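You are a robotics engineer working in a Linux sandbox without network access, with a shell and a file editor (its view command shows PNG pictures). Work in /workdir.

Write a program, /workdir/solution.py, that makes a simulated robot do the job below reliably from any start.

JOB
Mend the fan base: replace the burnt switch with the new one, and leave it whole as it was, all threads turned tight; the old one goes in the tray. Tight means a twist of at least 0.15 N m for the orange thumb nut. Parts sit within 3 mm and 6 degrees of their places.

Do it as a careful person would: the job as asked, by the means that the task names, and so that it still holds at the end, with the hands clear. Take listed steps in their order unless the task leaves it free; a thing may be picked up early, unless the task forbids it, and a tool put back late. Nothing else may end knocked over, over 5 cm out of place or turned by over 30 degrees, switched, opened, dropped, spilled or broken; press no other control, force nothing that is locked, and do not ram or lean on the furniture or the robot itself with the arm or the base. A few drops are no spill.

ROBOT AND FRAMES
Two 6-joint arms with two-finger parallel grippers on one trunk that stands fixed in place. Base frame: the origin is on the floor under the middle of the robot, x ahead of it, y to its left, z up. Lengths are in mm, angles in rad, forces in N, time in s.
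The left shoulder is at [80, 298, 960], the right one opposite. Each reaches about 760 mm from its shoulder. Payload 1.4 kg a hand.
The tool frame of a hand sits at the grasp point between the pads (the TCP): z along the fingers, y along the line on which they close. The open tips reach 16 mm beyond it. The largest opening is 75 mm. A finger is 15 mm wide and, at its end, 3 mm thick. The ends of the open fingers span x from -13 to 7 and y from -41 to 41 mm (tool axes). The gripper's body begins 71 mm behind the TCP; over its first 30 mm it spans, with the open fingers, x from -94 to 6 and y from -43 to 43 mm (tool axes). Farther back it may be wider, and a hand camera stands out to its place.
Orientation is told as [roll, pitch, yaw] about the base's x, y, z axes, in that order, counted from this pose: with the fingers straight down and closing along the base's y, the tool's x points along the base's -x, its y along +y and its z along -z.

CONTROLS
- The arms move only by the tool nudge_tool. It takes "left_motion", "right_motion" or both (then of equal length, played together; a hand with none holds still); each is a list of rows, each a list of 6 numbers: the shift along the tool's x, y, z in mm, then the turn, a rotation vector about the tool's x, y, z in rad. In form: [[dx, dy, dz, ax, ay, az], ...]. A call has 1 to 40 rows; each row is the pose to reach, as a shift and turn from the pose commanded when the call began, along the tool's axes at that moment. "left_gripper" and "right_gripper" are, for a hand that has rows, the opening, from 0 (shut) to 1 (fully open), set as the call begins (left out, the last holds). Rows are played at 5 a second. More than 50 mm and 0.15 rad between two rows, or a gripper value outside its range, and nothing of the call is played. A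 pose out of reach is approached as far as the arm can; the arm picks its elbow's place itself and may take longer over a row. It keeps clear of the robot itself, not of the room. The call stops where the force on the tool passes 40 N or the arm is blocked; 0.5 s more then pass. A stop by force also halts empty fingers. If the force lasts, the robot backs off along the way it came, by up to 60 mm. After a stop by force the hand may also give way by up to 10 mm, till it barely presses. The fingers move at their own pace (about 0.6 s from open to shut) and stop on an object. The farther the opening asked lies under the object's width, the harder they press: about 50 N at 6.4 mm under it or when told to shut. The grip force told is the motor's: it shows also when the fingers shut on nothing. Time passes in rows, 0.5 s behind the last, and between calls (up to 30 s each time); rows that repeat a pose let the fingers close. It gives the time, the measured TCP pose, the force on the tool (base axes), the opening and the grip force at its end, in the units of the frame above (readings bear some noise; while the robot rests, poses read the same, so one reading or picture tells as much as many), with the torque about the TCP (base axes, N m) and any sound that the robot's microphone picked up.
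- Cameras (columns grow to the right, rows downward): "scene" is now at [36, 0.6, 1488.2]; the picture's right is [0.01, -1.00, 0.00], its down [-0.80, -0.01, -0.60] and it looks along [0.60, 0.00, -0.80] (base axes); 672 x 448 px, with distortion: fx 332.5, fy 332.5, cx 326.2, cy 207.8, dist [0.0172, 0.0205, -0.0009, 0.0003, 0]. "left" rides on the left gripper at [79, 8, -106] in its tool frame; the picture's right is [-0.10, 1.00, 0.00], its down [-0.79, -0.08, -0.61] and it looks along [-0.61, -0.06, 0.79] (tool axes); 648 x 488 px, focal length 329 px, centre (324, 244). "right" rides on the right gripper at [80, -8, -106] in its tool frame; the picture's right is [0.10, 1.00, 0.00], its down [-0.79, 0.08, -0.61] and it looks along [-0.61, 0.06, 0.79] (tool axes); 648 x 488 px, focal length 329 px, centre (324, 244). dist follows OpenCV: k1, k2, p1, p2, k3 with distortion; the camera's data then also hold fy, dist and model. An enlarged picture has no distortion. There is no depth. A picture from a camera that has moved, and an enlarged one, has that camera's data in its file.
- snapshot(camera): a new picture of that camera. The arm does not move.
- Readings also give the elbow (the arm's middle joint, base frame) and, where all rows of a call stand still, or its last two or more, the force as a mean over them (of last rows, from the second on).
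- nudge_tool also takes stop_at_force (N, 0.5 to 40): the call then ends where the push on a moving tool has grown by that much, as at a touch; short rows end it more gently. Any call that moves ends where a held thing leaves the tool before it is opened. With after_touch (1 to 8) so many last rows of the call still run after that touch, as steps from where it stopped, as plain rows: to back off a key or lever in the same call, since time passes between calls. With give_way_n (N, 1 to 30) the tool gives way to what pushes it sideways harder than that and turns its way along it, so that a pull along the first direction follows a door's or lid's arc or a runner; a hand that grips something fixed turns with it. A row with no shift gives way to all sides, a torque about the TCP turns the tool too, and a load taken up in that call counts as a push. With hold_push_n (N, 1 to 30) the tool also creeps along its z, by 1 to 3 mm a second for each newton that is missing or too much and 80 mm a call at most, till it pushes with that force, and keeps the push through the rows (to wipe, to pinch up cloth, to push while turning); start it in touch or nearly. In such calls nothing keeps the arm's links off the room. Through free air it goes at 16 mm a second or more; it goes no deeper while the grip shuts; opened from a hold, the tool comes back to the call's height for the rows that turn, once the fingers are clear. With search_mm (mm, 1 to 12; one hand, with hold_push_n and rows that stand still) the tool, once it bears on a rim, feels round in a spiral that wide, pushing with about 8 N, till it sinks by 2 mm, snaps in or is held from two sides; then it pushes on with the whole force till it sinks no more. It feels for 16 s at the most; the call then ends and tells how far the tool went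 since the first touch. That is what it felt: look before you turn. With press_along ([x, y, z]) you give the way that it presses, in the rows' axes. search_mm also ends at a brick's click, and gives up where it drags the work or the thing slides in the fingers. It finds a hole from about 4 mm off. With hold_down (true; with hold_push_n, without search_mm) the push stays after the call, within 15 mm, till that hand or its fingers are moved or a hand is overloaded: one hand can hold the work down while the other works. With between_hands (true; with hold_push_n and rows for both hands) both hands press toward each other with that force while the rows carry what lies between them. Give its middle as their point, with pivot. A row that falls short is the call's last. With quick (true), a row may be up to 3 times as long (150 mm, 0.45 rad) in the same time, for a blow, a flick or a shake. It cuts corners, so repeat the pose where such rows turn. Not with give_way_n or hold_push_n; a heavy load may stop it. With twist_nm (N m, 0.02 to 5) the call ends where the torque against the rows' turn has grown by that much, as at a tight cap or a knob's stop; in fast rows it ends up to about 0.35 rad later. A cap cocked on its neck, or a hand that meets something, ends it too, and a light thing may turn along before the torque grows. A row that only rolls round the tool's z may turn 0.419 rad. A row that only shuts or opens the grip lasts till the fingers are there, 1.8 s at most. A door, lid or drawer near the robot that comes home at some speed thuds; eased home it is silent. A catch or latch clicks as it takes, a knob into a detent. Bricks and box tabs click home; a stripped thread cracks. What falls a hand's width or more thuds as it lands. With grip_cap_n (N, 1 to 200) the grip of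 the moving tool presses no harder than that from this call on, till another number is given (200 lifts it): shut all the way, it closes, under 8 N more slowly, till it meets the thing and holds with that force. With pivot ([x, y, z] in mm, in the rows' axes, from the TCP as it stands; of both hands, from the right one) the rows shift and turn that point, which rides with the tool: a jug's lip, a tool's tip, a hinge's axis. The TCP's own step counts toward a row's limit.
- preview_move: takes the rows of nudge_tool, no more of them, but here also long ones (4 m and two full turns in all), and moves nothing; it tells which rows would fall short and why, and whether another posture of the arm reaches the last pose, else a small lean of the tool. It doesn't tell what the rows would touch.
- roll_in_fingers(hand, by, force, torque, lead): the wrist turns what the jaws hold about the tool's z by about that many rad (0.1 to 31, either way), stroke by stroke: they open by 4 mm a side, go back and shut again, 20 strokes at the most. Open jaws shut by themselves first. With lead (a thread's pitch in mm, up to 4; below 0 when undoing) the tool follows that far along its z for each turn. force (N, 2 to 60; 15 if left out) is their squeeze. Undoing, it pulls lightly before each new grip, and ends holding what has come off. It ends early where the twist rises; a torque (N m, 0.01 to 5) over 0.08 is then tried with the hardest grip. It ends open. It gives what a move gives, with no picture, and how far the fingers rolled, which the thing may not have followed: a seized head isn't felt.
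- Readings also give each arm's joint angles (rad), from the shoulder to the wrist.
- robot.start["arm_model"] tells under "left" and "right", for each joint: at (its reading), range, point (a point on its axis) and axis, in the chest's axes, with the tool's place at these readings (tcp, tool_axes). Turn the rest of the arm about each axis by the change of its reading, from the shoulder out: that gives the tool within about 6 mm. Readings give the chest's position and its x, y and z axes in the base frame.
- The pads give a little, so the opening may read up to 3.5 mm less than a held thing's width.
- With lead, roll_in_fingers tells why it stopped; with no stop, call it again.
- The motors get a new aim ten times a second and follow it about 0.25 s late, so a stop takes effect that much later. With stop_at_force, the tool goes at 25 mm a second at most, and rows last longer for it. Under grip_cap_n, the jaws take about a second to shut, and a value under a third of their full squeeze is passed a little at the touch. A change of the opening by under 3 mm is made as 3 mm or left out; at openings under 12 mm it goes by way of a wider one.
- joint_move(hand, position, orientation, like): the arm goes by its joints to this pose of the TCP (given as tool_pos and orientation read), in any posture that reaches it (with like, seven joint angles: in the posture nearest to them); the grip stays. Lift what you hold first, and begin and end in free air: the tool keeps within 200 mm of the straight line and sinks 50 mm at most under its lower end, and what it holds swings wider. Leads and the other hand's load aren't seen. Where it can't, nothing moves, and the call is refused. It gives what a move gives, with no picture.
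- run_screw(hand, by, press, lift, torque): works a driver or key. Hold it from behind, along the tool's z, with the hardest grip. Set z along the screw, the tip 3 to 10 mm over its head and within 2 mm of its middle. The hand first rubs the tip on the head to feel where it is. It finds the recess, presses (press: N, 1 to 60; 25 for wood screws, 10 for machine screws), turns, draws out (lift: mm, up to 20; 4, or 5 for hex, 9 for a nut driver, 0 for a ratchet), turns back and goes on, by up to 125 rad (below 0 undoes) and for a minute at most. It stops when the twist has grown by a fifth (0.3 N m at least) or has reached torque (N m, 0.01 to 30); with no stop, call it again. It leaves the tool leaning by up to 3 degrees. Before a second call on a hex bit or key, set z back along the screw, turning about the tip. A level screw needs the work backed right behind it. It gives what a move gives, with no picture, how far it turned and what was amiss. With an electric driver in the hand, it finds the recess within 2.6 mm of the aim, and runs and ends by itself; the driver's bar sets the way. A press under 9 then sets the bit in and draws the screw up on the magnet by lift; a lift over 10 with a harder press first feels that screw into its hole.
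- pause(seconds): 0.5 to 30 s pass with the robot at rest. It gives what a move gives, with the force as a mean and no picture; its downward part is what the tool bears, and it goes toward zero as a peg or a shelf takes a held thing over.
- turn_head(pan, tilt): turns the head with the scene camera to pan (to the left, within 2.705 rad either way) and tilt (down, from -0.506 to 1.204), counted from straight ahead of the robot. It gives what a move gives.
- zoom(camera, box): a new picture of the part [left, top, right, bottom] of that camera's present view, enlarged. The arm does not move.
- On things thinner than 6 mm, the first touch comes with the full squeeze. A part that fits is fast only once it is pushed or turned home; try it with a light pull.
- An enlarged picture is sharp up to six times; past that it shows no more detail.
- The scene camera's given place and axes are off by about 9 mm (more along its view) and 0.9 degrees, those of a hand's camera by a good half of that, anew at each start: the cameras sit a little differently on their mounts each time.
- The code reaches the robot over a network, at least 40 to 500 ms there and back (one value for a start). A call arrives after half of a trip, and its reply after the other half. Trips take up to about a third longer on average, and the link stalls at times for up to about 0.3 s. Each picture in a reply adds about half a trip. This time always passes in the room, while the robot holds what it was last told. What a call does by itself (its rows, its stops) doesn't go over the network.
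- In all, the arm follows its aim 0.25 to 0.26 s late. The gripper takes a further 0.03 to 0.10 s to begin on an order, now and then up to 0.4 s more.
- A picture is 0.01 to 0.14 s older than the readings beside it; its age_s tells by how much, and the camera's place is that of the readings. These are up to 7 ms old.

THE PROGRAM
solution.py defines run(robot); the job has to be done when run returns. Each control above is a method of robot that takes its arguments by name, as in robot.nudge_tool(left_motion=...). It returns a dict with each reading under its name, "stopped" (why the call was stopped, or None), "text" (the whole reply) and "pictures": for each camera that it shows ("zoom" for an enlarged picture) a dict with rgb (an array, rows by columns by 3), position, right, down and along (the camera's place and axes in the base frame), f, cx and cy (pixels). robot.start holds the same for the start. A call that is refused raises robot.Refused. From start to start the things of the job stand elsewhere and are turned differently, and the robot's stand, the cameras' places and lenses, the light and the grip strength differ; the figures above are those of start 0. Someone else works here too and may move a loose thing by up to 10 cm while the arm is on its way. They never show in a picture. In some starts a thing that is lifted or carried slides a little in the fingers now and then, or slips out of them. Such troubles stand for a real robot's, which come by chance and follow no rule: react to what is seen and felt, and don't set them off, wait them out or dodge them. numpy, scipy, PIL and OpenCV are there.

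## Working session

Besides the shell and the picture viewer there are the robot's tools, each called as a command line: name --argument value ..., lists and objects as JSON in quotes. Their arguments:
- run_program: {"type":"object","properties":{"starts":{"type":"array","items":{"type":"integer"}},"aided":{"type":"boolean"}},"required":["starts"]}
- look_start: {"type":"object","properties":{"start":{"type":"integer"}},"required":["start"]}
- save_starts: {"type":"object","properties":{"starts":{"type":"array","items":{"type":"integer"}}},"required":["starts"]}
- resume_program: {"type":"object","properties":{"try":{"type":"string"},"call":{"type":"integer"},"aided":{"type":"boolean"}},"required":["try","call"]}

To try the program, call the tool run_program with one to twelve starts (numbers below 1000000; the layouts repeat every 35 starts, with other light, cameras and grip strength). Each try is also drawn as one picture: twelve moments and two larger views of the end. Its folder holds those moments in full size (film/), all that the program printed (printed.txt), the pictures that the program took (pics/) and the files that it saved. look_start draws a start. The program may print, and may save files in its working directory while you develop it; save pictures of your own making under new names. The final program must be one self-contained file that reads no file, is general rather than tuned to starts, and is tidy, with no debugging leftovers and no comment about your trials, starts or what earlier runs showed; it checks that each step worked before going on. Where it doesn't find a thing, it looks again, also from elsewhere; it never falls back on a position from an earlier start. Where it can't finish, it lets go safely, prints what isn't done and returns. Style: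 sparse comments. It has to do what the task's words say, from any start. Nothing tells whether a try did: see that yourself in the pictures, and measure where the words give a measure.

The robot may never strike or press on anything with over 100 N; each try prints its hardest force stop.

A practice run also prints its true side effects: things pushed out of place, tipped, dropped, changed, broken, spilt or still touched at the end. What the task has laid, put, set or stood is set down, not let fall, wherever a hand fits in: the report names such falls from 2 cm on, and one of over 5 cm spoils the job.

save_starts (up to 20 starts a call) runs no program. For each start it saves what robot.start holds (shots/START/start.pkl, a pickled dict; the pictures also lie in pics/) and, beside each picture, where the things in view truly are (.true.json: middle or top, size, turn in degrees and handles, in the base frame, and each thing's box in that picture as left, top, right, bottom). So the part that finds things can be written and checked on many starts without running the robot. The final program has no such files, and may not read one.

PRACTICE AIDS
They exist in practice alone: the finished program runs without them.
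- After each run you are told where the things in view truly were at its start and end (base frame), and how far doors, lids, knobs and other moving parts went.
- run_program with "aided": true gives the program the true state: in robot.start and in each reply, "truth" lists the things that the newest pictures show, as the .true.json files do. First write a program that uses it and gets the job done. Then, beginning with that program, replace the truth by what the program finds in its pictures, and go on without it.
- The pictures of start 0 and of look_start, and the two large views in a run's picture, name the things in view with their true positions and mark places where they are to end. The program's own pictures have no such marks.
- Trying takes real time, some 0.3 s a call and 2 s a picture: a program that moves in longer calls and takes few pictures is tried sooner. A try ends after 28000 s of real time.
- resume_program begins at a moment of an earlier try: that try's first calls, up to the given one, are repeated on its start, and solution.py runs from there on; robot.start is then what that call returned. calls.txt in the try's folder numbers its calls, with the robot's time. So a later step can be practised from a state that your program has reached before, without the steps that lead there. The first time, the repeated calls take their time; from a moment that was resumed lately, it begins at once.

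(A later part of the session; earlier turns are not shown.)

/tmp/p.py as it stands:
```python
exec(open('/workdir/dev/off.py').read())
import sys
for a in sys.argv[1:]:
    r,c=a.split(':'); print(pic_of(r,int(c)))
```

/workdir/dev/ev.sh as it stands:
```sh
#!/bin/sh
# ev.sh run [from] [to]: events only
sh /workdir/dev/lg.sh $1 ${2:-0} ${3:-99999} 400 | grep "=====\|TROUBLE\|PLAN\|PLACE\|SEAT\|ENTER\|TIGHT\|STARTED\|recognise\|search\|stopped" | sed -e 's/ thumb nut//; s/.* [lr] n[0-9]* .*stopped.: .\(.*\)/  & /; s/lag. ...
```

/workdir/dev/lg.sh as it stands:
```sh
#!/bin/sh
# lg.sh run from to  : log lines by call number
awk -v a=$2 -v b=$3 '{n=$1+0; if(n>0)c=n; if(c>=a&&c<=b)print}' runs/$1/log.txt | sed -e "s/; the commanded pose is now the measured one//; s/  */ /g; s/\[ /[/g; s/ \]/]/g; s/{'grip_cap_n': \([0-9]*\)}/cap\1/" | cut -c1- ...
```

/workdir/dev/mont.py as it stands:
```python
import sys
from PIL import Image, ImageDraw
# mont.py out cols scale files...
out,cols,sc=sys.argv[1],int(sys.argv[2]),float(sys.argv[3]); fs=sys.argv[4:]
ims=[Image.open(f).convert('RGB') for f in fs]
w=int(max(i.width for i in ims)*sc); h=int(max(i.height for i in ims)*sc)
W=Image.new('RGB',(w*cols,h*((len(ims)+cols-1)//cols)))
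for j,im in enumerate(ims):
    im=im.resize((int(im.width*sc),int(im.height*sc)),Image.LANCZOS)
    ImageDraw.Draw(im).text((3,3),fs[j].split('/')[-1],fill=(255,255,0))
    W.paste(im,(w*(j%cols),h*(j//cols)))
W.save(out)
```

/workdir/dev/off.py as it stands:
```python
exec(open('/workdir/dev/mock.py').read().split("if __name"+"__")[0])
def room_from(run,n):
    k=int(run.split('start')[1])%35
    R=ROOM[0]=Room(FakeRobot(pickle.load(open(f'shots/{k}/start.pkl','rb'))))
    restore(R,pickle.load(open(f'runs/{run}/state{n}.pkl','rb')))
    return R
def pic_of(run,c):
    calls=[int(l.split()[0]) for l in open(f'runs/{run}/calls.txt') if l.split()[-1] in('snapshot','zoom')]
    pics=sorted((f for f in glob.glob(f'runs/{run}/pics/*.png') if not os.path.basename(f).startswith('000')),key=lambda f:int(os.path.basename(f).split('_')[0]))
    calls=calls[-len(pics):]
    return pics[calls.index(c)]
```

run_program --starts '[40,42,51,52,53,54,55,56,60,62,63,64]' --aided true

```text
start 40: the program ran to its end; ended at 1403 s after 785 calls; force stops 0; side effects: none; picture: runs/038_start40/film.png
truly, at the start (base frame, mm): black base cover middle [410.0, -127.0, 838.0], turned -135.0 degrees; new switch middle [193.0, -272.0, 748.0], turned -147.0 degrees; orange thumb nut middle [419.0, -40.0, 828.0], turned -135.0 degrees; orange thumb nut middle [402.0, -215.0, 828.0], turned -135.0 degrees; scrap top [258.0, -323.0, 744.0], turned -128.0 degrees; tray middle [258.0, -323.0, 754.0], turned -128.0 degrees; switch block middle [163.0, -219.0, 745.0], turned -135.0 degrees; leaflet middle [589.0, -303.0, 873.0], turned -128.0 degrees
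truly, at the end (base frame, mm): black base cover middle [410.0, -129.0, 838.0], turned -135.0 degrees; orange thumb nut middle [419.0, -40.0, 828.0], turned -116.0 degrees; orange thumb nut middle [402.0, -215.0, 828.0], turned 56.0 degrees; burnt switch middle [258.0, -325.0, 755.0], turned -114.0 degrees; scrap top [258.0, -323.0, 744.0], turned -128.0 degrees; tray middle [258.0, -323.0, 754.0], turned -128.0 degrees; switch block middle [163.0, -219.0, 745.0], turned -135.0 degrees; leaflet middle [589.0, -303.0, 873.0], turned -128.0 degrees
done 785 troubles [299]

start 42: the program ran to its end; ended at 1856 s after 917 calls; force stops 0; side effects: none; picture: runs/038_start42/film.png
truly, at the start (base frame, mm): black base cover middle [480.0, 150.0, 838.0], turned -90.0 degrees; new switch middle [597.0, 115.0, 748.0], turned 90.0 degrees; orange thumb nut middle [424.0, 218.0, 828.0], turned -90.0 degrees; orange thumb nut middle [536.0, 82.0, 828.0], turned -90.0 degrees; scrap top [477.0, -85.0, 744.0], turned -106.0 degrees; switch block middle [370.0, -90.0, 745.0], turned -90.0 degrees; tray middle [477.0, -85.0, 754.0], turned -106.0 degrees
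truly, at the end (base frame, mm): black base cover middle [480.0, 150.0, 838.0], turned -90.0 degrees; orange thumb nut middle [424.0, 218.0, 828.0], turned -14.0 degrees; orange thumb nut middle [536.0, 82.0, 828.0], turned 180.0 degrees; burnt switch middle [477.0, -88.0, 755.0], turned -17.0 degrees; scrap top [477.0, -85.0, 744.0], turned -106.0 degrees; bulb housing middle [460.0, -698.0, 781.0], turned -65.0 degrees; bulb housing middle [460.0, -780.0, 781.0], turned -105.0 degrees; housing board middle [460.0, -780.0, 751.0], turned -90.0 degrees
done 917 troubles [67, 553]

start 51: the program ran to its end; ended at 1432 s after 843 calls; force stops 0; side effects: none; picture: runs/038_start51/film.png
truly, at the start (base frame, mm): black base cover middle [375.0, -163.0, 838.0], turned -135.0 degrees; new switch middle [258.0, -300.0, 748.0], turned 135.0 degrees; orange thumb nut middle [383.0, -75.0, 828.0], turned -135.0 degrees; orange thumb nut middle [366.0, -250.0, 828.0], turned -135.0 degrees; scrap top [226.0, -438.0, 744.0], turned -135.0 degrees; tray middle [226.0, -438.0, 754.0], turned -135.0 degrees; leaflet middle [644.0, -320.0, 873.0], turned -134.0 degrees
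truly, at the end (base frame, mm): black base cover middle [375.0, -164.0, 838.0], turned -135.0 degrees; orange thumb nut middle [383.0, -75.0, 828.0], turned 1.0 degrees; orange thumb nut middle [366.0, -250.0, 828.0], turned 47.0 degrees; burnt switch middle [229.0, -440.0, 755.0], turned -150.0 degrees; scrap top [226.0, -438.0, 744.0], turned -135.0 degrees; tray middle [226.0, -438.0, 754.0], turned -135.0 degrees
done 843 troubles []

start 52: the program ran to its end; ended at 1624 s after 799 calls; force stops 0; side effects: none; picture: runs/038_start52/film.png
truly, at the start (base frame, mm): black base cover middle [430.0, 100.0, 838.0], turned -90.0 degrees; new switch middle [311.0, -256.0, 753.0], turned -3.0 degrees; orange thumb nut middle [374.0, 168.0, 828.0], turned -90.0 degrees; orange thumb nut middle [486.0, 32.0, 828.0], turned -90.0 degrees; scrap top [472.0, -112.0, 744.0], turned -145.0 degrees; switch block middle [344.0, -229.0, 745.0], turned -91.0 degrees; tray middle [472.0, -112.0, 754.0], turned -145.0 degrees
truly, at the end (base frame, mm): black base cover middle [431.0, 99.0, 838.0], turned -90.0 degrees; orange thumb nut middle [374.0, 168.0, 828.0], turned -108.0 degrees; orange thumb nut middle [486.0, 32.0, 828.0], turned -54.0 degrees; bulb housing middle [410.0, -748.0, 781.0], turned -65.0 degrees; bulb housing middle [410.0, -830.0, 781.0], turned -105.0 degrees
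done 799 troubles [401, 414]

start 53: the program ran to its end; ended at 1923 s after 1187 calls; force stops 0; side effects: none; picture: runs/038_start53/film.png
truly, at the start (base frame, mm): black base cover middle [480.0, 50.0, 838.0], turned -90.0 degrees; new switch middle [571.0, -133.0, 748.0], turned -83.0 degrees; orange thumb nut middle [424.0, 118.0, 828.0], turned -90.0 degrees; orange thumb nut middle [536.0, -18.0, 828.0], turned -90.0 degrees; switch block middle [370.0, -190.0, 745.0], turned -90.0 degrees; tray middle [570.0, -250.0, 754.0], turned -90.0 degrees
truly, at the end (base frame, mm): black base cover middle [480.0, 49.0, 838.0], turned -90.0 degrees; orange thumb nut middle [424.0, 118.0, 828.0], turned 150.0 degrees; orange thumb nut middle [536.0, -18.0, 828.0], turned 73.0 degrees; burnt switch middle [578.0, -251.0, 755.0], turned -180.0 degrees; scrap top [572.0, -250.0, 744.0], turned -90.0 degrees; bulb housing middle [460.0, -798.0, 781.0], turned -65.0 degrees; switch block middle [370.0, -190.0, 745.0], turned -90.0 degrees
done 1187 troubles [65, 464]

start 54: the program ran to its end; ended at 1559 s after 866 calls; force stops 0; side effects: none; picture: runs/038_start54/film.png
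truly, at the start (base frame, mm): black base cover middle [410.0, -127.0, 838.0], turned -135.0 degrees; new switch middle [251.0, -222.0, 748.0], turned -177.0 degrees; orange thumb nut middle [419.0, -40.0, 828.0], turned -135.0 degrees; orange thumb nut middle [402.0, -215.0, 828.0], turned -135.0 degrees; scrap top [307.0, -321.0, 744.0], turned -81.0 degrees; tray middle [307.0, -321.0, 754.0], turned -81.0 degrees; switch block middle [163.0, -219.0, 745.0], turned -135.0 degrees; leaflet middle [688.0, -244.0, 873.0], turned -121.0 degrees
truly, at the end (base frame, mm): black base cover middle [410.0, -127.0, 838.0], turned -135.0 degrees; new switch middle [403.0, -134.0, 784.0], turned -135.0 degrees; orange thumb nut middle [419.0, -40.0, 828.0], turned 30.0 degrees; orange thumb nut middle [402.0, -215.0, 828.0], turned 104.0 degrees; burnt switch middle [308.0, -322.0, 755.0], turned 99.0 degrees; scrap top [307.0, -321.0, 744.0], turned -81.0 degrees; tray middle [307.0, -321.0, 754.0], turned -81.0 degrees; switch block middle [163.0, -219.0, 745.0], turned -135.0 degrees
done 866 troubles []

start 55: the program ran to its end; ended at 1939 s after 1134 calls; force stops 0; side effects: none; picture: runs/038_start55/film.png
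truly, at the start (base frame, mm): black base cover middle [480.0, 50.0, 838.0], turned -90.0 degrees; new switch middle [305.0, -169.0, 748.0], turned -37.0 degrees; orange thumb nut middle [424.0, 118.0, 828.0], turned -90.0 degrees; orange thumb nut middle [536.0, -18.0, 828.0], turned -90.0 degrees; scrap top [497.0, -179.0, 744.0], turned -120.0 degrees; switch block middle [370.0, -190.0, 745.0], turned -90.0 degrees; tray middle [497.0, -179.0, 754.0], turned -120.0 degrees
truly, at the end (base frame, mm): black base cover middle [481.0, 51.0, 838.0], turned -90.0 degrees; orange thumb nut middle [424.0, 118.0, 828.0], turned -160.0 degrees; orange thumb nut middle [536.0, -18.0, 828.0], turned -102.0 degrees; burnt switch middle [499.0, -181.0, 755.0], turned 150.0 degrees; scrap top [497.0, -179.0, 744.0], turned -120.0 degrees; bulb housing middle [460.0, -798.0, 781.0], turned -65.0 degrees; switch block middle [370.0, -190.0, 745.0], turned -90.0 degrees
done 1134 troubles [529]

start 56: the program ran to its end; ended at 1913 s after 1009 calls; force stops 0; side effects: none; picture: runs/038_start56/film.png
truly, at the start (base frame, mm): black base cover middle [530.0, 250.0, 838.0], turned -90.0 degrees; new switch middle [481.0, -10.0, 748.0], turned 121.0 degrees; orange thumb nut middle [474.0, 318.0, 828.0], turned -90.0 degrees; orange thumb nut middle [586.0, 182.0, 828.0], turned -90.0 degrees; scrap top [620.0, -50.0, 744.0], turned -90.0 degrees; bulb housing middle [510.0, -598.0, 781.0], turned -65.0 degrees; switch block middle [420.0, 10.0, 745.0], turned -90.0 degrees; tray middle [620.0, -50.0, 754.0], turned -90.0 degrees; housing board middle [510.0, -680.0, 751.0], turned -90.0 degrees
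truly, at the end (base frame, mm): black base cover middle [531.0, 249.0, 838.0], turned -90.0 degrees; orange thumb nut middle [474.0, 318.0, 828.0], turned -80.0 degrees; orange thumb nut middle [586.0, 182.0, 828.0], turned 176.0 degrees; burnt switch middle [622.0, -51.0, 755.0], turned -30.0 degrees; scrap top [623.0, -52.0, 744.0], turned -90.0 degrees; bulb housing middle [510.0, -598.0, 781.0], turned -65.0 degrees; bulb housing middle [510.0, -680.0, 781.0], turned -105.0 degrees; housing board middle [510.0, -680.0, 751.0], turned -90.0 degrees; bulb housing middle [510.0, -762.0, 781.0], turned -50.0 degrees
done 1009 troubles []

start 60: the program ran to its end; ended at 2241 s after 1507 calls; force stops 0; side effects: none; picture: runs/038_start60/film.png
truly, at the start (base frame, mm): black base cover middle [530.0, 200.0, 838.0], turned -90.0 degrees; new switch middle [375.0, 158.0, 748.0], turned 130.0 degrees; orange thumb nut middle [474.0, 268.0, 828.0], turned -90.0 degrees; orange thumb nut middle [586.0, 132.0, 828.0], turned -90.0 degrees; scrap top [537.0, -77.0, 744.0], turned -46.0 degrees; tray middle [537.0, -77.0, 754.0], turned -46.0 degrees; switch block middle [420.0, -40.0, 745.0], turned -90.0 degrees; bulb housing middle [510.0, -648.0, 781.0], turned -65.0 degrees
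truly, at the end (base frame, mm): black base cover middle [531.0, 201.0, 838.0], turned -90.0 degrees; orange thumb nut middle [474.0, 268.0, 828.0], turned -61.0 degrees; orange thumb nut middle [586.0, 132.0, 828.0], turned -127.0 degrees; burnt switch middle [538.0, -80.0, 755.0], turned -47.0 degrees; scrap top [537.0, -77.0, 744.0], turned -46.0 degrees; bulb housing middle [510.0, -648.0, 781.0], turned -65.0 degrees; bulb housing middle [510.0, -730.0, 781.0], turned -105.0 degrees; housing board middle [510.0, -730.0, 751.0], turned -90.0 degrees
done 1507 troubles [490, 973]

start 62: the program ran to its end; ended at 2021 s after 677 calls; force stops 0; side effects: none; picture: runs/038_start62/film.png
truly, at the start (base frame, mm): black base cover middle [480.0, 250.0, 838.0], turned -90.0 degrees; new switch middle [413.0, -135.0, 748.0], turned -104.0 degrees; orange thumb nut middle [424.0, 318.0, 828.0], turned -90.0 degrees; orange thumb nut middle [536.0, 182.0, 828.0], turned -90.0 degrees; scrap top [570.0, -50.0, 744.0], turned -90.0 degrees; bulb housing middle [460.0, -598.0, 781.0], turned -65.0 degrees; tray middle [570.0, -50.0, 754.0], turned -90.0 degrees; switch block middle [370.0, 10.0, 745.0], turned -90.0 degrees; housing board middle [460.0, -680.0, 751.0], turned -90.0 degrees
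truly, at the end (base frame, mm): battery carrier middle [480.0, 251.0, 807.0], turned -90.0 degrees; slim battery middle [481.0, 250.0, 829.0], turned -90.0 degrees; black base cover middle [392.0, 533.0, 762.0], turned 105.0 degrees; new switch middle [413.0, -135.0, 748.0], turned -104.0 degrees; orange thumb nut middle [534.0, 468.0, 748.0], turned -81.0 degrees; orange thumb nut middle [453.0, 69.0, 748.0], turned -122.0 degrees; scrap top [570.0, -50.0, 744.0], turned -90.0 degrees; leaflet middle [736.0, 374.0, 873.0], turned -88.0 degrees; bulb housing middle [460.0, -598.0, 781.0], turned -65.0 degrees; bulb housing middle [460.0, -680.0, 781.0], turned -105.0 degrees; housing board middle [460.0, -680.0, 751.0], turned -90.0 degrees; bulb housing middle [460.0, -762.0, 781.0], turned -50.0 degrees
failed 4 677 Trouble(Trouble('the battery is not to be found')) [209, 257, 300, 343, 386, 429, 473, 513, 553, 596, 636, 676]

start 63: the program ran to its end; ended at 1560 s after 930 calls; force stops 0; side effects: none; picture: runs/038_start63/film.png
truly, at the start (base frame, mm): black base cover middle [480.0, 200.0, 838.0], turned -90.0 degrees; new switch middle [430.0, 24.0, 748.0], turned -48.0 degrees; orange thumb nut middle [424.0, 268.0, 828.0], turned -90.0 degrees; orange thumb nut middle [536.0, 132.0, 828.0], turned -90.0 degrees; scrap top [537.0, -14.0, 744.0], turned -10.0 degrees; switch block middle [370.0, -40.0, 745.0], turned -90.0 degrees; tray middle [537.0, -14.0, 754.0], turned -10.0 degrees; bulb housing middle [460.0, -648.0, 781.0], turned -65.0 degrees
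truly, at the end (base frame, mm): black base cover middle [479.0, 200.0, 838.0], turned -90.0 degrees; orange thumb nut middle [424.0, 268.0, 828.0], turned -59.0 degrees; orange thumb nut middle [536.0, 132.0, 828.0], turned -81.0 degrees; burnt switch middle [537.0, -14.0, 755.0], turned -10.0 degrees; scrap top [537.0, -14.0, 744.0], turned -10.0 degrees; bulb housing middle [460.0, -648.0, 781.0], turned -65.0 degrees; bulb housing middle [460.0, -730.0, 781.0], turned -105.0 degrees; housing board middle [460.0, -730.0, 751.0], turned -90.0 degrees; bulb housing middle [460.0, -812.0, 781.0], turned -50.0 degrees
done 930 troubles []

start 64: the program ran to its end; ended at 1031 s after 511 calls; force stops 0; side effects: none; picture: runs/038_start64/film.png
truly, at the start (base frame, mm): black base cover middle [430.0, 100.0, 838.0], turned -90.0 degrees; new switch middle [520.0, -93.0, 748.0], turned -46.0 degrees; orange thumb nut middle [374.0, 168.0, 828.0], turned -90.0 degrees; orange thumb nut middle [486.0, 32.0, 828.0], turned -90.0 degrees; scrap top [520.0, -200.0, 744.0], turned -90.0 degrees; switch block middle [320.0, -140.0, 745.0], turned -90.0 degrees; tray middle [520.0, -200.0, 754.0], turned -90.0 degrees
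truly, at the end (base frame, mm): battery carrier middle [259.0, 45.0, 747.0], turned -90.0 degrees; slim battery middle [259.0, 45.0, 769.0], turned -90.0 degrees; black base cover middle [424.0, 427.0, 762.0], turned -60.0 degrees; new switch middle [378.0, 60.0, 770.0], turned 31.0 degrees; orange thumb nut middle [358.0, 282.0, 748.0], turned 18.0 degrees; orange thumb nut middle [534.0, 296.0, 748.0], turned -73.0 degrees; burnt switch middle [522.0, -198.0, 755.0], turned -180.0 degrees; scrap top [520.0, -200.0, 744.0], turned -90.0 degrees; switch block middle [320.0, -140.0, 745.0], turned -90.0 degrees; leaflet middle [732.0, 100.0, 873.0], turned -105.0 degrees; bulb housing middle [410.0, -748.0, 781.0], turned -65.0 degrees; tray middle [520.0, -200.0, 754.0], turned -90.0 degrees; bulb housing middle [410.0, -830.0, 781.0], turned -105.0 degrees
failed 6 511 Trouble(Trouble('no hand can take the new switch to its place')) [456, 476, 483, 486, 489, 492, 495, 498, 501, 504, 507, 510]
```

```bash
cd /workdir; sh dev/lg.sh 038_start62 196 222 190; sh dev/ev.sh 038_start62 222 262
```

```text
 196 521 l n1 [0. -1. 108.5] lag [-2.5 0.2 3.2] [-0.4 0.4 0.5] F [0.1 -0.4 1.6] M [-0.02 0.03 -0.01] w 52.6 
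 197 522 l n1 [-0.6 -1. 101.3] lag [-3.1 0.2 3.1] [-0.3 0.4 0.5] F [-0.9 -0.1 2.] M [-0.04 0.02 0.04] w 52.6 
 198 522 l n1 [0. -0.7 94.4] lag [-2.8 0.5 3.] [-0.4 0.4 0.5] F [-0.2 -0.1 0.5] M [-0.02 0.02 0.02] w 52.6 
 199 523 l n1 [1.1 -1.3 88.1] lag [-1.7 0.1 3.3] [-0.4 0.3 0.5] F [-0.4 0.7 0.7] M [0. 0.08 0.02] w 52.6 
 200 524 l n1 [-0. -0.6 80.3] lag [-2.1 0.5 2.5] [-0.3 0.5 0.5] F [0.2 -0.6 0.6] M [0.02 0.03 0.01] w 52.6 
 201 525 l n1 [0.1 -1. 80.1] lag [-2. 0.4 2.3] [-0.3 0.4 0.5] F [-2. -0.4 2.7] M [-0.01 -0.04 0.02] w 52.6 
 202 526 l n1 [0.1 -1. 80.1] lag [-2. 0.4 2.3] [-0.3 0.4 0.5] F [-2.3 0.2 2.7] M [-0.08 -0.06 0.02] w 52.6 
 203 528 l n2 g0 [0.6 0.1 79.9] lag [-1.5 1.5 2.1] [-0.1 0.4 0.5] F [-1.2 -0.1 3.6] M [-0.14 -0.18 0.07] w 30.6 cap40 
 204 529 l n1 [0.4 -1.7 81.6] lag [-1.7 -0.3 -1.2] [-0.2 0.5 0.4] F [-3.5 0.9 -3.7] M [0.01 -0.04 0.03] w 30.6 
 205 530 l n1 [0.4 -1.7 82.7] lag [-1.7 -0.3 -3.1] [-0.3 0.5 0.4] F [-2.1 0.8 -5.7] M [0.01 -0.03 0.04] w 30.6 
 206 531 l n1 [0.7 -1.4 83.5] lag [-1.4 -0. -5.3] [-0.3 0.5 0.4] F [-1. -0.3 -5.] M [0.02 -0.01 0.04] w 30.6 
 207 532 l n1 [0.4 -1.8 86.1] lag [-1.7 -0.4 -5.7] [-0.2 0.6 0.4] F [-0.4 0.2 -4.7] M [-0.01 -0.02 0.04] w 30.6 
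 208 534 l n5 [0.5 -1.6 114.1] lag [-1.5 -0.2 -3.6] [-0.4 0.3 0.5] F [1.4 0. 0.5] M [0.08 0.02 0.01] w 23.8 {'stopped': 'stopped in row 5 (left hand): the held thing left the tool', 'stopped
 209 TROUBLE the left arm: stopped in row 5 (left hand): the held thing left the tool
 210 536 l n2 g0 [0.5 -1.8 113.9] lag [0. -0.2 -0.2] [-0.1 -0.1 -0.1] F [2.8 -0.6 0.8] M [0.01 0. 0.02] w 23.8 cap40 
 211 measure battery 0.26 49 change [-0.3 0. 0.1] [-0.3 -6.6 0.7] TRUE [0. 1. 67.] t0 err [1.3 -1.5 54.5]
 211 measure battery 0.3 63 change [5.9 0.1 -1.3] [-0.1 0.7 0.4] TRUE [0. 1. 67.] t0 err [1.3 3.7 55.9]
 211 likeness -0.0
 212 538 l n2 g34 [0.4 -1.8 113.8] lag [-0.1 -0.2 -0.3] [-0.1 0.1 -0.] F [1. -0.3 0.1] M [0.05 0.01 0.02] w 33.8 
 213 539 l n1 [1.2 -1.9 116.] lag [0.7 -0.3 -3.1] [-0.1 -0.1 0.] F [0.3 1.1 -1.] M [-0.02 0.01 0.03] w 33.8 
 214 540 l n1 [1.1 -2. 119.2] lag [0.6 -0.4 -2.9] [-0.1 0.1 -0.] F [0.4 -0.9 -1.6] M [0.03 -0.04 0.02] w 33.8 
 215 540 l n1 [1.4 -2. 122.1] lag [0.9 -0.4 -3.] [-0.1 0.1 -0.] F [-0.5 0.6 -1.8] M [-0.02 -0.01 0.01] w 33.8 
 216 542 l n4 [1.5 -2. 138.5] lag [0.1 0. -3.6] [0.1 0.1 -0.] F [0.4 -0.2 -1.5] M [0. 0. 0.] w 33.8 
 217 sight fan base 0.73 242 change [-0.1 -0.4 -1.4] [0.04 0.01 -0.11]
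 218 548 l n26 [-222. 246.7 289.9] lag [0.5 1.1 -0.4] [0.3 -0.1 -0.8] F [-0.7 -0.3 -1.2] M [0.01 -0.03 -0.02] w 33.8 
 221 recognise battery 0.14 0.71 
 222 recognise battery 0.13 0.61 
 222 recognise battery 0.13 0.61 
 223 recognise battery 0.41 0.26 
 257 TROUBLE the battery is not to be found
```

```bash
cd /workdir; sh dev/ev.sh 038_start64 300 490
```

```text
 305 PLACE battery [-168.6 -57. 3.] tilt 0.0 yaw -0.6 True
===== 5 put the burnt switch in the tray
 323 PLAN burnt switch from [0. -4. 39.] tilt 0.0 yaw -90.0 right width 16.0 30.0 roll 0 lean 25 cost 0.78 
 350 PLACE burnt switch [93.4 -298.7 11.1] tilt 0.0 yaw 179.8 True
===== 6 fit the new switch
 369 PLAN new switch from [89.1 -185.5 8.2] tilt 90.0 yaw -45.3 right width 34.0 48.0 roll 0 lean 50 cost 8.92 stops
 374 recognise new switch 0.85 0.78 [18.5 -181. 7.1] tilt 90.4 yaw -43.8 TRUE [19. -192. 8.] t90 err [0.7 3.5 -0.9]
 374 PLAN new switch from [17.9 -183.4 8.2] tilt 90.0 yaw -43.5 right width 34.0 48.0 roll 0 lean 45 cost 6.23 stops
 392 PLACE new switch [-20.4 -251.1 7.1] tilt 7.5 yaw 179.4 False
 412 PLAN new switch from [-19.2 -245.3 7.1] tilt 0.0 yaw 179.7 right width 16.0 30.0 roll 0 lean 25 cost 0.78 
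 432 PLACE new switch [0. -4. 39.] tilt 0.0 yaw -90.0 True
 454 ENTER new switch [0.7 -2.7 42.9] tilt 0.5 yaw -90.0 3.902597037800547
   455 860 r n12 [1.8 -5.4 106.8] ST 'stopped in row 12 (right hand): the held thing left the tool', 'stopped in row 12 (righ
 456 TROUBLE the right arm: stopped in row 12 (right hand): the held thing left the tool
 464 recognise new switch 0.83 0.88 
 465 recognise new switch 0.58 0.18 
 470 recognise new switch 0.4 0.49 
 473 recognise new switch 0.61 0.21 
 476 recognise new switch 0.75 0.79 [-58.5 -41.4 26.3] tilt 90.4 yaw 31.4 TRUE [-52. -40. 30.] t90 err [1.1 -2.2 -3.7]
 476 TROUBLE no hand can take the new switch to its place
 483 recognise new switch 0.76 0.76 [-58.6 -41. 26.5] tilt 90.6 yaw 30.7 TRUE [-52. -40. 30.] t90 err [1. -1.8 -3.5]
 483 TROUBLE no hand can take the new switch to its place
 486 recognise new switch 0.75 0.76 [-58.7 -40.7 27.1] tilt 90.8 yaw 30.6 TRUE [-52. -40. 30.] t90 err [0.9 -1.6 -3.]
 486 TROUBLE no hand can take the new switch to its place
 489 recognise new switch 0.76 0.78 [-58.6 -41. 26.7] tilt 90.6 yaw 30.8 TRUE [-52. -40. 30.] t90 err [1. -1.8 -3.4]
 489 TROUBLE no hand can take the new switch to its place
```

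```bash
cd /workdir; sh dev/lg.sh 038_start64 446 477 170 | grep -v likeness; grep -h "ENTER new" runs/03[238]_*/log.txt | sed 's/ tilt.*yaw//; s/ENTER new switch//' | awk '{printf "%s; ", $0}' | sed 's/  */ /g; s/\(\.[0-9]\)[0-9]*/\1/g'
```

```text
 446 sight fan base 0.89 290 change [-0.7 -0.2 -1.1] [-0.14 0.03 0.09]
 447 measure new switch 0.69 68 change [0.1 -0. -0.2] [-0. 0. -0.1] TRUE [-1. -11. 54.] t1 err [0.2 0.3 0.5]
 448 851 r n1 [-0.5 -8.2 68.8] lag [-0.4 -4.2 -3.4] [-1.1 0.4 -0.3] F [3.1 3.1 -0.2] M [-0.03 0.03 -0.04] w 15.0 
 449 852 r n1 [-0.2 -7.4 67.9] lag [-0.4 -3.8 -2.3] [-0.9 0.3 -0.3] F [2.7 1.2 0.2] M [-0.04 0.01 0.] w 15.0 
 450 853 r n1 [0.6 -7.7 67.3] lag [0.3 -4.1 -0.9] [-0.9 0.2 -0.4] F [-1. -0.4 0.] M [-0.03 0.02 -0.02] w 15.0 
 451 854 r n1 [0.8 -6.4 66.9] lag [0.5 -2.8 0.7] [-0.7 0. -0.4] F [-0.4 1. 0.7] M [-0.02 -0.02 0.02] w 15.0 
 452 855 r n1 [1.2 -6.3 65.9] lag [0.9 -2.7 1.7] [-0.6 -0.1 -0.3] F [0.1 0.1 1.] M [-0.03 0. 0.01] w 15.0 
 453 856 r n1 [1.4 -6.2 64.] lag [1.7 -2. 1.8] [-0.5 -0.1 -0.3] F [-0.3 -0.6 0.9] M [-0.07 0.01 0.] w 15.0 
 454 857 r n1 [0.6 -6.2 63.] lag [1.6 -1.4 2.8] [-0.3 -0. -0.2] F [2.7 0.6 7.3] M [-0.02 0.04 0.03] w 15.0 
 454 ENTER new switch [0.7 -2.7 42.9] tilt 0.5 yaw -90.0 3.902597037800547
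 455 860 r n12 [1.8 -5.4 106.8] lag [2.8 -0.6 -1.3] [-0. -0.4 -0.2] F [-2.3 -1.2 -0.5] M [-0.01 -0.05 0.01] w 0.0 {'stopped': 'stopped in row 12 (right hand): the held th
 456 TROUBLE the right arm: stopped in row 12 (right hand): the held thing left the tool
 457 862 r n2 g0 [1.6 -5.9 106.5] lag [-0.2 -0.5 -0.3] [-0.1 0.1 -0.1] F [-0.4 -0.4 -0.2] M [0.01 -0.01 -0.01] w 0.0 cap40 
 458 863 r n2 g30 [2.4 -4.9 107.9] lag [0.6 0.5 1.] [0.2 -0.2 -0.] F [-2.4 -2. -0.4] M [0.02 -0.01 -0.03] w 30.1 
 459 864 r n1 [4.2 -3.3 113.3] lag [2.4 2.1 1.4] [0.5 -0.4 -0.] F [-3.3 -3.2 0.3] M [0. -0.01 -0.01] w 30.1 
 460 865 r n1 [3.4 -5.7 113.7] lag [1.6 -0.3 -1.1] [0.1 -0.1 -0.1] F [-3.5 -2.9 -1.3] M [0.06 -0.04 0.] w 30.1 
 461 866 r n1 [3.2 -6.3 115.3] lag [1.4 -0.9 -2.5] [-0. -0. -0.1] F [-1.4 -0.9 -1.7] M [0.03 0. 0.] w 30.1 
 462 868 r n4 [3.3 -6.8 133.6] lag [0.1 -0.5 -1.7] [0. -0. -0.1] F [-0.9 -1.3 -0.6] M [0.07 -0.02 0.02] w 30.1 
 463 sight fan base 0.92 335 change [-1.7 1.9 0.1] [0.09 0.01 0.23]
 464 recognise new switch 0.83 0.88 
 465 recognise new switch 0.58 0.18 
 466 883 r n40 [-181.5 -607.5 290.3] lag [2.2 -2.1 0.3] [0.1 -0.5 0.4] F [-1.6 0.8 -1.4] M [-0.02 -0.05 0.03] w 30.1 
 467 884 r n1 [-181.6 -607.5 290.4] lag [2.1 -2.1 0.4] [0.1 -0.5 0.4] F [-1.2 1.4 -1.6] M [0.03 -0.07 0.03] w 30.1 
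 470 recognise new switch 0.4 0.49 
 471 897 l n32 g75 [-98.4 -47.6 155.1] lag [-5.4 0.2 -2.4] [0.3 -0.6 0.3] F [-1.7 1.7 -0.4] M [-0.04 -0.05 0.] w 74.5 
 472 sight fan base 0.83 293 change [0.2 0.1 1.] [0.07 -0.16 0.37]
 473 recognise new switch 0.61 0.21 
 474 905 l n12 g75 [-44.3 58. 145.4] lag [-3.3 -0.9 -0.2] [0.5 -0.5 -0.] F [-2.6 1.4 -0.2] M [0. -0.02 -0.01] w 74.5 
 475 sight fan base 0.84 374 change [0.6 -0.5 1.5] [-0.08 0.01 0.01]
 476 recognise new switch 0.75 0.79 [-58.5 -41.4 26.3] tilt 90.4 yaw 31.4 TRUE [-52. -40. 30.] t90 err [1.1 -2.2 -3.7]
 476 TROUBLE no hand can take the new switch to its place
 477 915 l n2 g75 [-43.3 57.2 146.8] lag [-2.9 -1.1 -0.2] [0.5 -0.5 -0.] F [-1.5 0.8 -0.1] M [0.02 0. 0.] w 74.5 
 683 [ 0.6 -4.5 38.7] -90.1 -0.2; 411 [-0.2 -3.7 38.5] -90.2 -0.5; 576 [-0.2 -4.7 38.1] -89.7 -0.8; 484 [-0. -3.9 38.8] -90.0 -0.1; 400 [ 0.8 -4.1 39.6] -90.3 0.5; 422 [ 0.3 -4.2 38.5] -90.2 -0.4; 411 [ 0.1 -3.3 38.6] -89.9 -0.3; 383 [ 0.2 -3.9 38.6] -89.7 -0.4; 404 [ 0.1 -4.4 38. ] -90.6 -1.0; 435 [-0.6 -4. 38.4] -90.4 -0.5; 402 [ 0. -4.8 39. ] -90.2 0.0; 452 [ 0.2 -3.3 39.1] -90.0 0.0; 460 [-1. -5.2 37.8] -90.2 -1.1; 445 [-0.7 -5. 38. ] -90.1 -0.9; 589 [-0.3 -3.3 42.8] -89.6 3.8; 612 [ 0.6 -5.8 38.4] -89.8 -0.6; 436 [-0.5 -4.5 38.5] -89.9 -0.5; 489 [ 0.3 -4.6 39. ] -90.0 -0.0; 563 [-0.5 -4.4 37.2] -89.9 -1.7; 487 [ 0.4 -3.9 38.2] -89.9 -0.8; 416 [ 0.6 -4. 38.7] -90.2 -0.2; 449 [-0.5 -3.7 38.3] -89.7 -0.7; 429 [-0.2 -4.4 40.7] -89.7 1.7; 379 [ 0.1 -4.5 39.2] -89.7 0.2; 609 [ 1. -4.8 44.2] -89.7 5.2; 639 [ 0.8 -5.4 39.9] -90.0 0.9; 472 [ 0.1 -3.4 37.6] -90.0 -1.3; 595 [-0.1 -4.9 38.6] -90.3 -0.4; 463 [ 0.1 -4.8 39.2] -90.0 0.1; 629 [ 0.3 -4.3 38.9] -90.2 -0.1; 416 [ 0.4 -4.6 38.3] -90.0 -0.7; 454 [ 0.7 -2.7 42.9] -90.0 3.9; 
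```

```bash
cd /workdir; for s in 40 42 52 53 55 60; do echo == $s; grep TROUBLE runs/038_start$s/log.txt | cut -c1-130; done; python dev/mont.py /tmp/m.png 3 0.65 $(python /tmp/p.py 038_start64:463 038_start64:464 038_start64:470 038_start64:476 038_start62:217 038_start62:221)
```

```text
== 40
 299 TROUBLE the fingers missed the new switch
== 42
  67 TROUBLE the left arm: stopped in row 14 (left hand): the held thing left the tool; the commanded pose is now the measured one
 553 TROUBLE the left arm: stopped in row 7 (left hand): the held thing left the tool; the commanded pose is now the measured one
== 52
 401 TROUBLE the battery is not to be seen from the hand
 414 TROUBLE the battery is not to be seen from the hand
== 53
  65 TROUBLE the left arm: stopped in row 31 (left hand): the held thing left the tool; the commanded pose is now the measured one
 464 TROUBLE the fingers missed the burnt switch
== 55
 529 TROUBLE the right arm: stopped in row 1 (right hand): the held thing left the tool; the commanded pose is now the measured on
== 60
 490 TROUBLE the left arm: stopped in row 14 (left hand): the held thing left the tool; the commanded pose is now the measured one
 973 TROUBLE the cover does not go into its seat
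```

View /tmp/m.png

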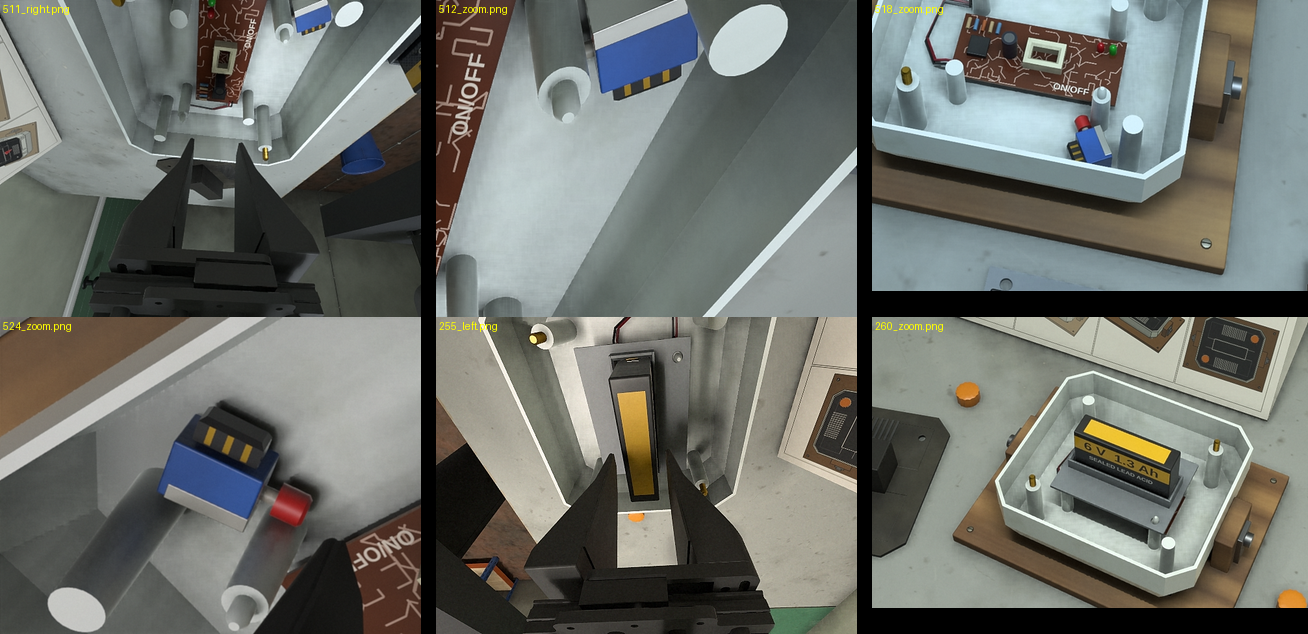

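```bash
cd /workdir; sh dev/lg.sh 038_start52 394 430 130 | grep -v " [lr] n[0-9]"; echo; sh dev/lg.sh 038_start53 440 466 150 | grep -v likeness| tail -22; python dev/mont.py /tmp/m.png 3 0.65 $(python /tmp/p.py 038_start52:399 038_start52:400 038_start52:401) runs/038_start52/ov/0400_sight.jpg $(ls runs/038_start53/ov/04[45]*_sight.jpg | tail -2)
```

```text
 394 sight fan base 0.0 0 change [-0. 0. 0.] [0. 0. -0.]
 394 search battery 0.52 [-84.3 457.3 2.7] tilt 0.0 yaw -164.9
 399 sight fan base 0.0 0 change [0. 0. 0.] [-0. 0. 0.]
 400 sight battery 0.42 121 change [0.4 -0.2 0.6] [-0.23 -0.15 -0.07]
 400 likeness 0.15
 401 sight fan base 0.0 0 change [0. 0. 0.] [-0. 0. -0.]
 401 search battery 0.5 
 401 TROUBLE the battery is not to be seen from the hand
 407 sight fan base 0.0 0 change [-0. 0. 0.] [-0. 0. 0.]
 407 search battery 0.5 
 410 search battery 0.67 [-85.4 450.3 6.1] tilt 0.0 yaw -164.9
 410 PLAN battery from [-85.4 450.3 3.] tilt 0.0 yaw -164.9 left width 30.6 52.6 roll 0 lean 20 cost 0.45 
 412 sight fan base 0.0 0 change [-0. 0. 0.] [0. 0. -0.]
 413 sight battery 0.38 81 change [-2.3 -6.3 1.1] [-0.38 -0.25 0.18]
 413 likeness 0.16
 414 sight fan base 0.0 0 change [0. -0. 0.] [-0. -0. -0.]
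 414 search battery 0.5 
 414 TROUBLE the battery is not to be seen from the hand
 420 sight fan base 0.0 0 change [-0. 0. 0.] [-0. -0. -0.]
 420 search battery 0.53 [-84.9 462.4 1.6] tilt 0.0 yaw -164.5
 420 PLAN battery from [-84.9 462.4 3.] tilt 0.0 yaw -164.5 left width 30.6 52.6 roll 0 lean 20 cost 0.45 
 422 sight fan base 0.0 0 change [0. 0. 0.] [0. 0. -0.]
 423 sight battery 0.47 96 change [-1.6 4.6 4.3] [0.4 -0.44 -0.41]
 423 likeness 0.22
 423 LOCATED battery [-83.1 460.8 3.] tilt 0.0 yaw -164.0
 429 sight fan base 0.0 0 change [0. -0. 0.] [-0. 0. 0.]
 430 sight battery 0.44 113 change [-0.3 -1. -0.5] [-0.16 -0.06 0.06]
 430 likeness 0.23
 430 LOCATED battery [-83. 461.1 3.] tilt 0.0 yaw -164.0

 446 805 r n1 [-2.4 -10. 75.] lag [-0.4 -3.8 -4.2] [-0.8 0.7 -0.7] F [4. 2.1 -0.7] M [0. 0.04 -0.02] w 29.4 
 447 806 r n1 [2.2 -7.1 80.1] lag [2.6 -2. 0.2] [-0.2 -0.3 -0.7] F [-2.3 -2.3 -0.4] M [-0.02 0.02 0.01] w 29.4 
 448 807 r n1 [-3.3 -10.6 71.1] lag [-1.4 -4.6 -3.7] [-0.9 0.8 -0.6] F [3.2 2.2 0.1] M [0. 0.03 -0.01] w 29.4 
 449 808 r n1 [4.2 -5.5 76.5] lag [3.9 -1.1 1.7] [0.1 -0.7 -0.7] F [-4.4 -3. 0.2] M [-0.02 0. -0.05] w 29.4 
 450 809 r n1 [2. -6.4 75.1] lag [4.6 0.1 1.9] [0.4 -0.8 -0.8] F [-1.8 -0.6 0.8] M [0.02 0.01 0.] w 29.4 
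 451 sight fan base 0.82 209 change [-0.3 -0.4 0.] [-0.03 -0.05 -0.02]
 452 810 r n2 [-3.4 -10.8 69.5] lag [0.5 -3. -3.1] [-0.6 0.3 -0.8] F [4. 2. 0.] M [-0.02 0.06 0.06] w 29.4 
 453 811 r n1 [-0.3 -8.2 69.3] lag [1.3 -2.1 1.3] [-0.3 -0.1 -0.8] F [-4. -2.5 -0.5] M [-0.02 -0.02 -0.02] w 29.4 
 454 812 r n1 [-0.9 -9.6 66.3] lag [0.5 -3.3 2.8] [-0.4 0.2 -0.9] F [-0.4 -1.2 0.7] M [-0.04 0.03 -0.01] w 29.4 
 455 813 r n1 [-1.2 -9.1 59.3] lag [-0.4 -3.7 1.4] [-0.6 0.3 -0.9] F [-3.8 -3.4 0.7] M [-0.03 0.04 -0.04] w 29.4 
 456 814 r n1 [0.8 -7.1 59.3] lag [0.8 -2.3 1.4] [-0.3 -0. -0.8] F [-4.7 -2.7 0.2] M [0.02 -0.04 0.01] w 29.4 
 457 814 r n1 [0.8 -7.9 58.3] lag [1.3 -2.2 0.4] [-0.3 0.1 -0.8] F [1.1 0.6 -0.3] M [0.01 0. -0.03] w 29.4 
 458 816 r n2 [0.9 -8. 61.4] lag [1.9 -2. -5.5] [-0.3 -0. -0.9] F [0.3 0.3 -1.2] M [-0.02 -0.01 -0.01] w 29.4 
 459 816 r n1 [0.5 -7.6 61.3] lag [2.2 -1.4 -2.6] [-0.3 0.1 -0.8] F [2.5 1.3 -0.8] M [-0.01 0.01 -0.01] w 29.4 
 460 817 r n1 [-2.1 -9.3 59.7] lag [-0. -2.5 -4.6] [-0.7 0.4 -0.8] F [5. 2.9 -0.9] M [0.01 0.07 0.] w 29.4 
 461 818 r n1 [-1.9 -10.9 58.7] lag [-1.2 -4.8 -5.1] [-1. 1. -1.] F [3.7 2. -1.] M [-0.02 0.02 0.] w 29.4 
 462 819 r n1 [2.3 -7.4 63.1] lag [1.7 -3.1 -0.7] [-0.4 0.1 -1.] F [-3. -0.7 -0.3] M [-0.03 0.01 -0.06] w 29.4 
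 463 820 r n1 [-1.4 -9.2 58.4] lag [-0.5 -4.2 -3.4] [-0.9 0.7 -0.9] F [3.7 1.9 -0.5] M [0.01 0.03 -0.02] w 29.4 
 464 821 r n2 g0 [0.4 -8.8 57.7] lag [1.3 -3.8 -4.1] [-0.7 0.1 -0.7] F [0.8 0.4 -0.7] M [-0.13 0.49 0.06] w 17.8 cap40 
 464 TROUBLE the fingers missed the burnt switch
 465 823 r n2 g30 [2.9 -6.8 61.4] lag [3.9 -1.8 -0.4] [-0.3 -0.4 -0.8] F [0.5 0.1 0.1] M [-0.01 0. -0.02] w 29.8 
 466 824 r n1 [3.3 -6.6 65.] lag [4.3 -1.5 -1.8] [-0.3 -0.4 -0.7] F [1.6 1.1 0.7] M [0.03 -0.03 -0.02] w 29.8 
```

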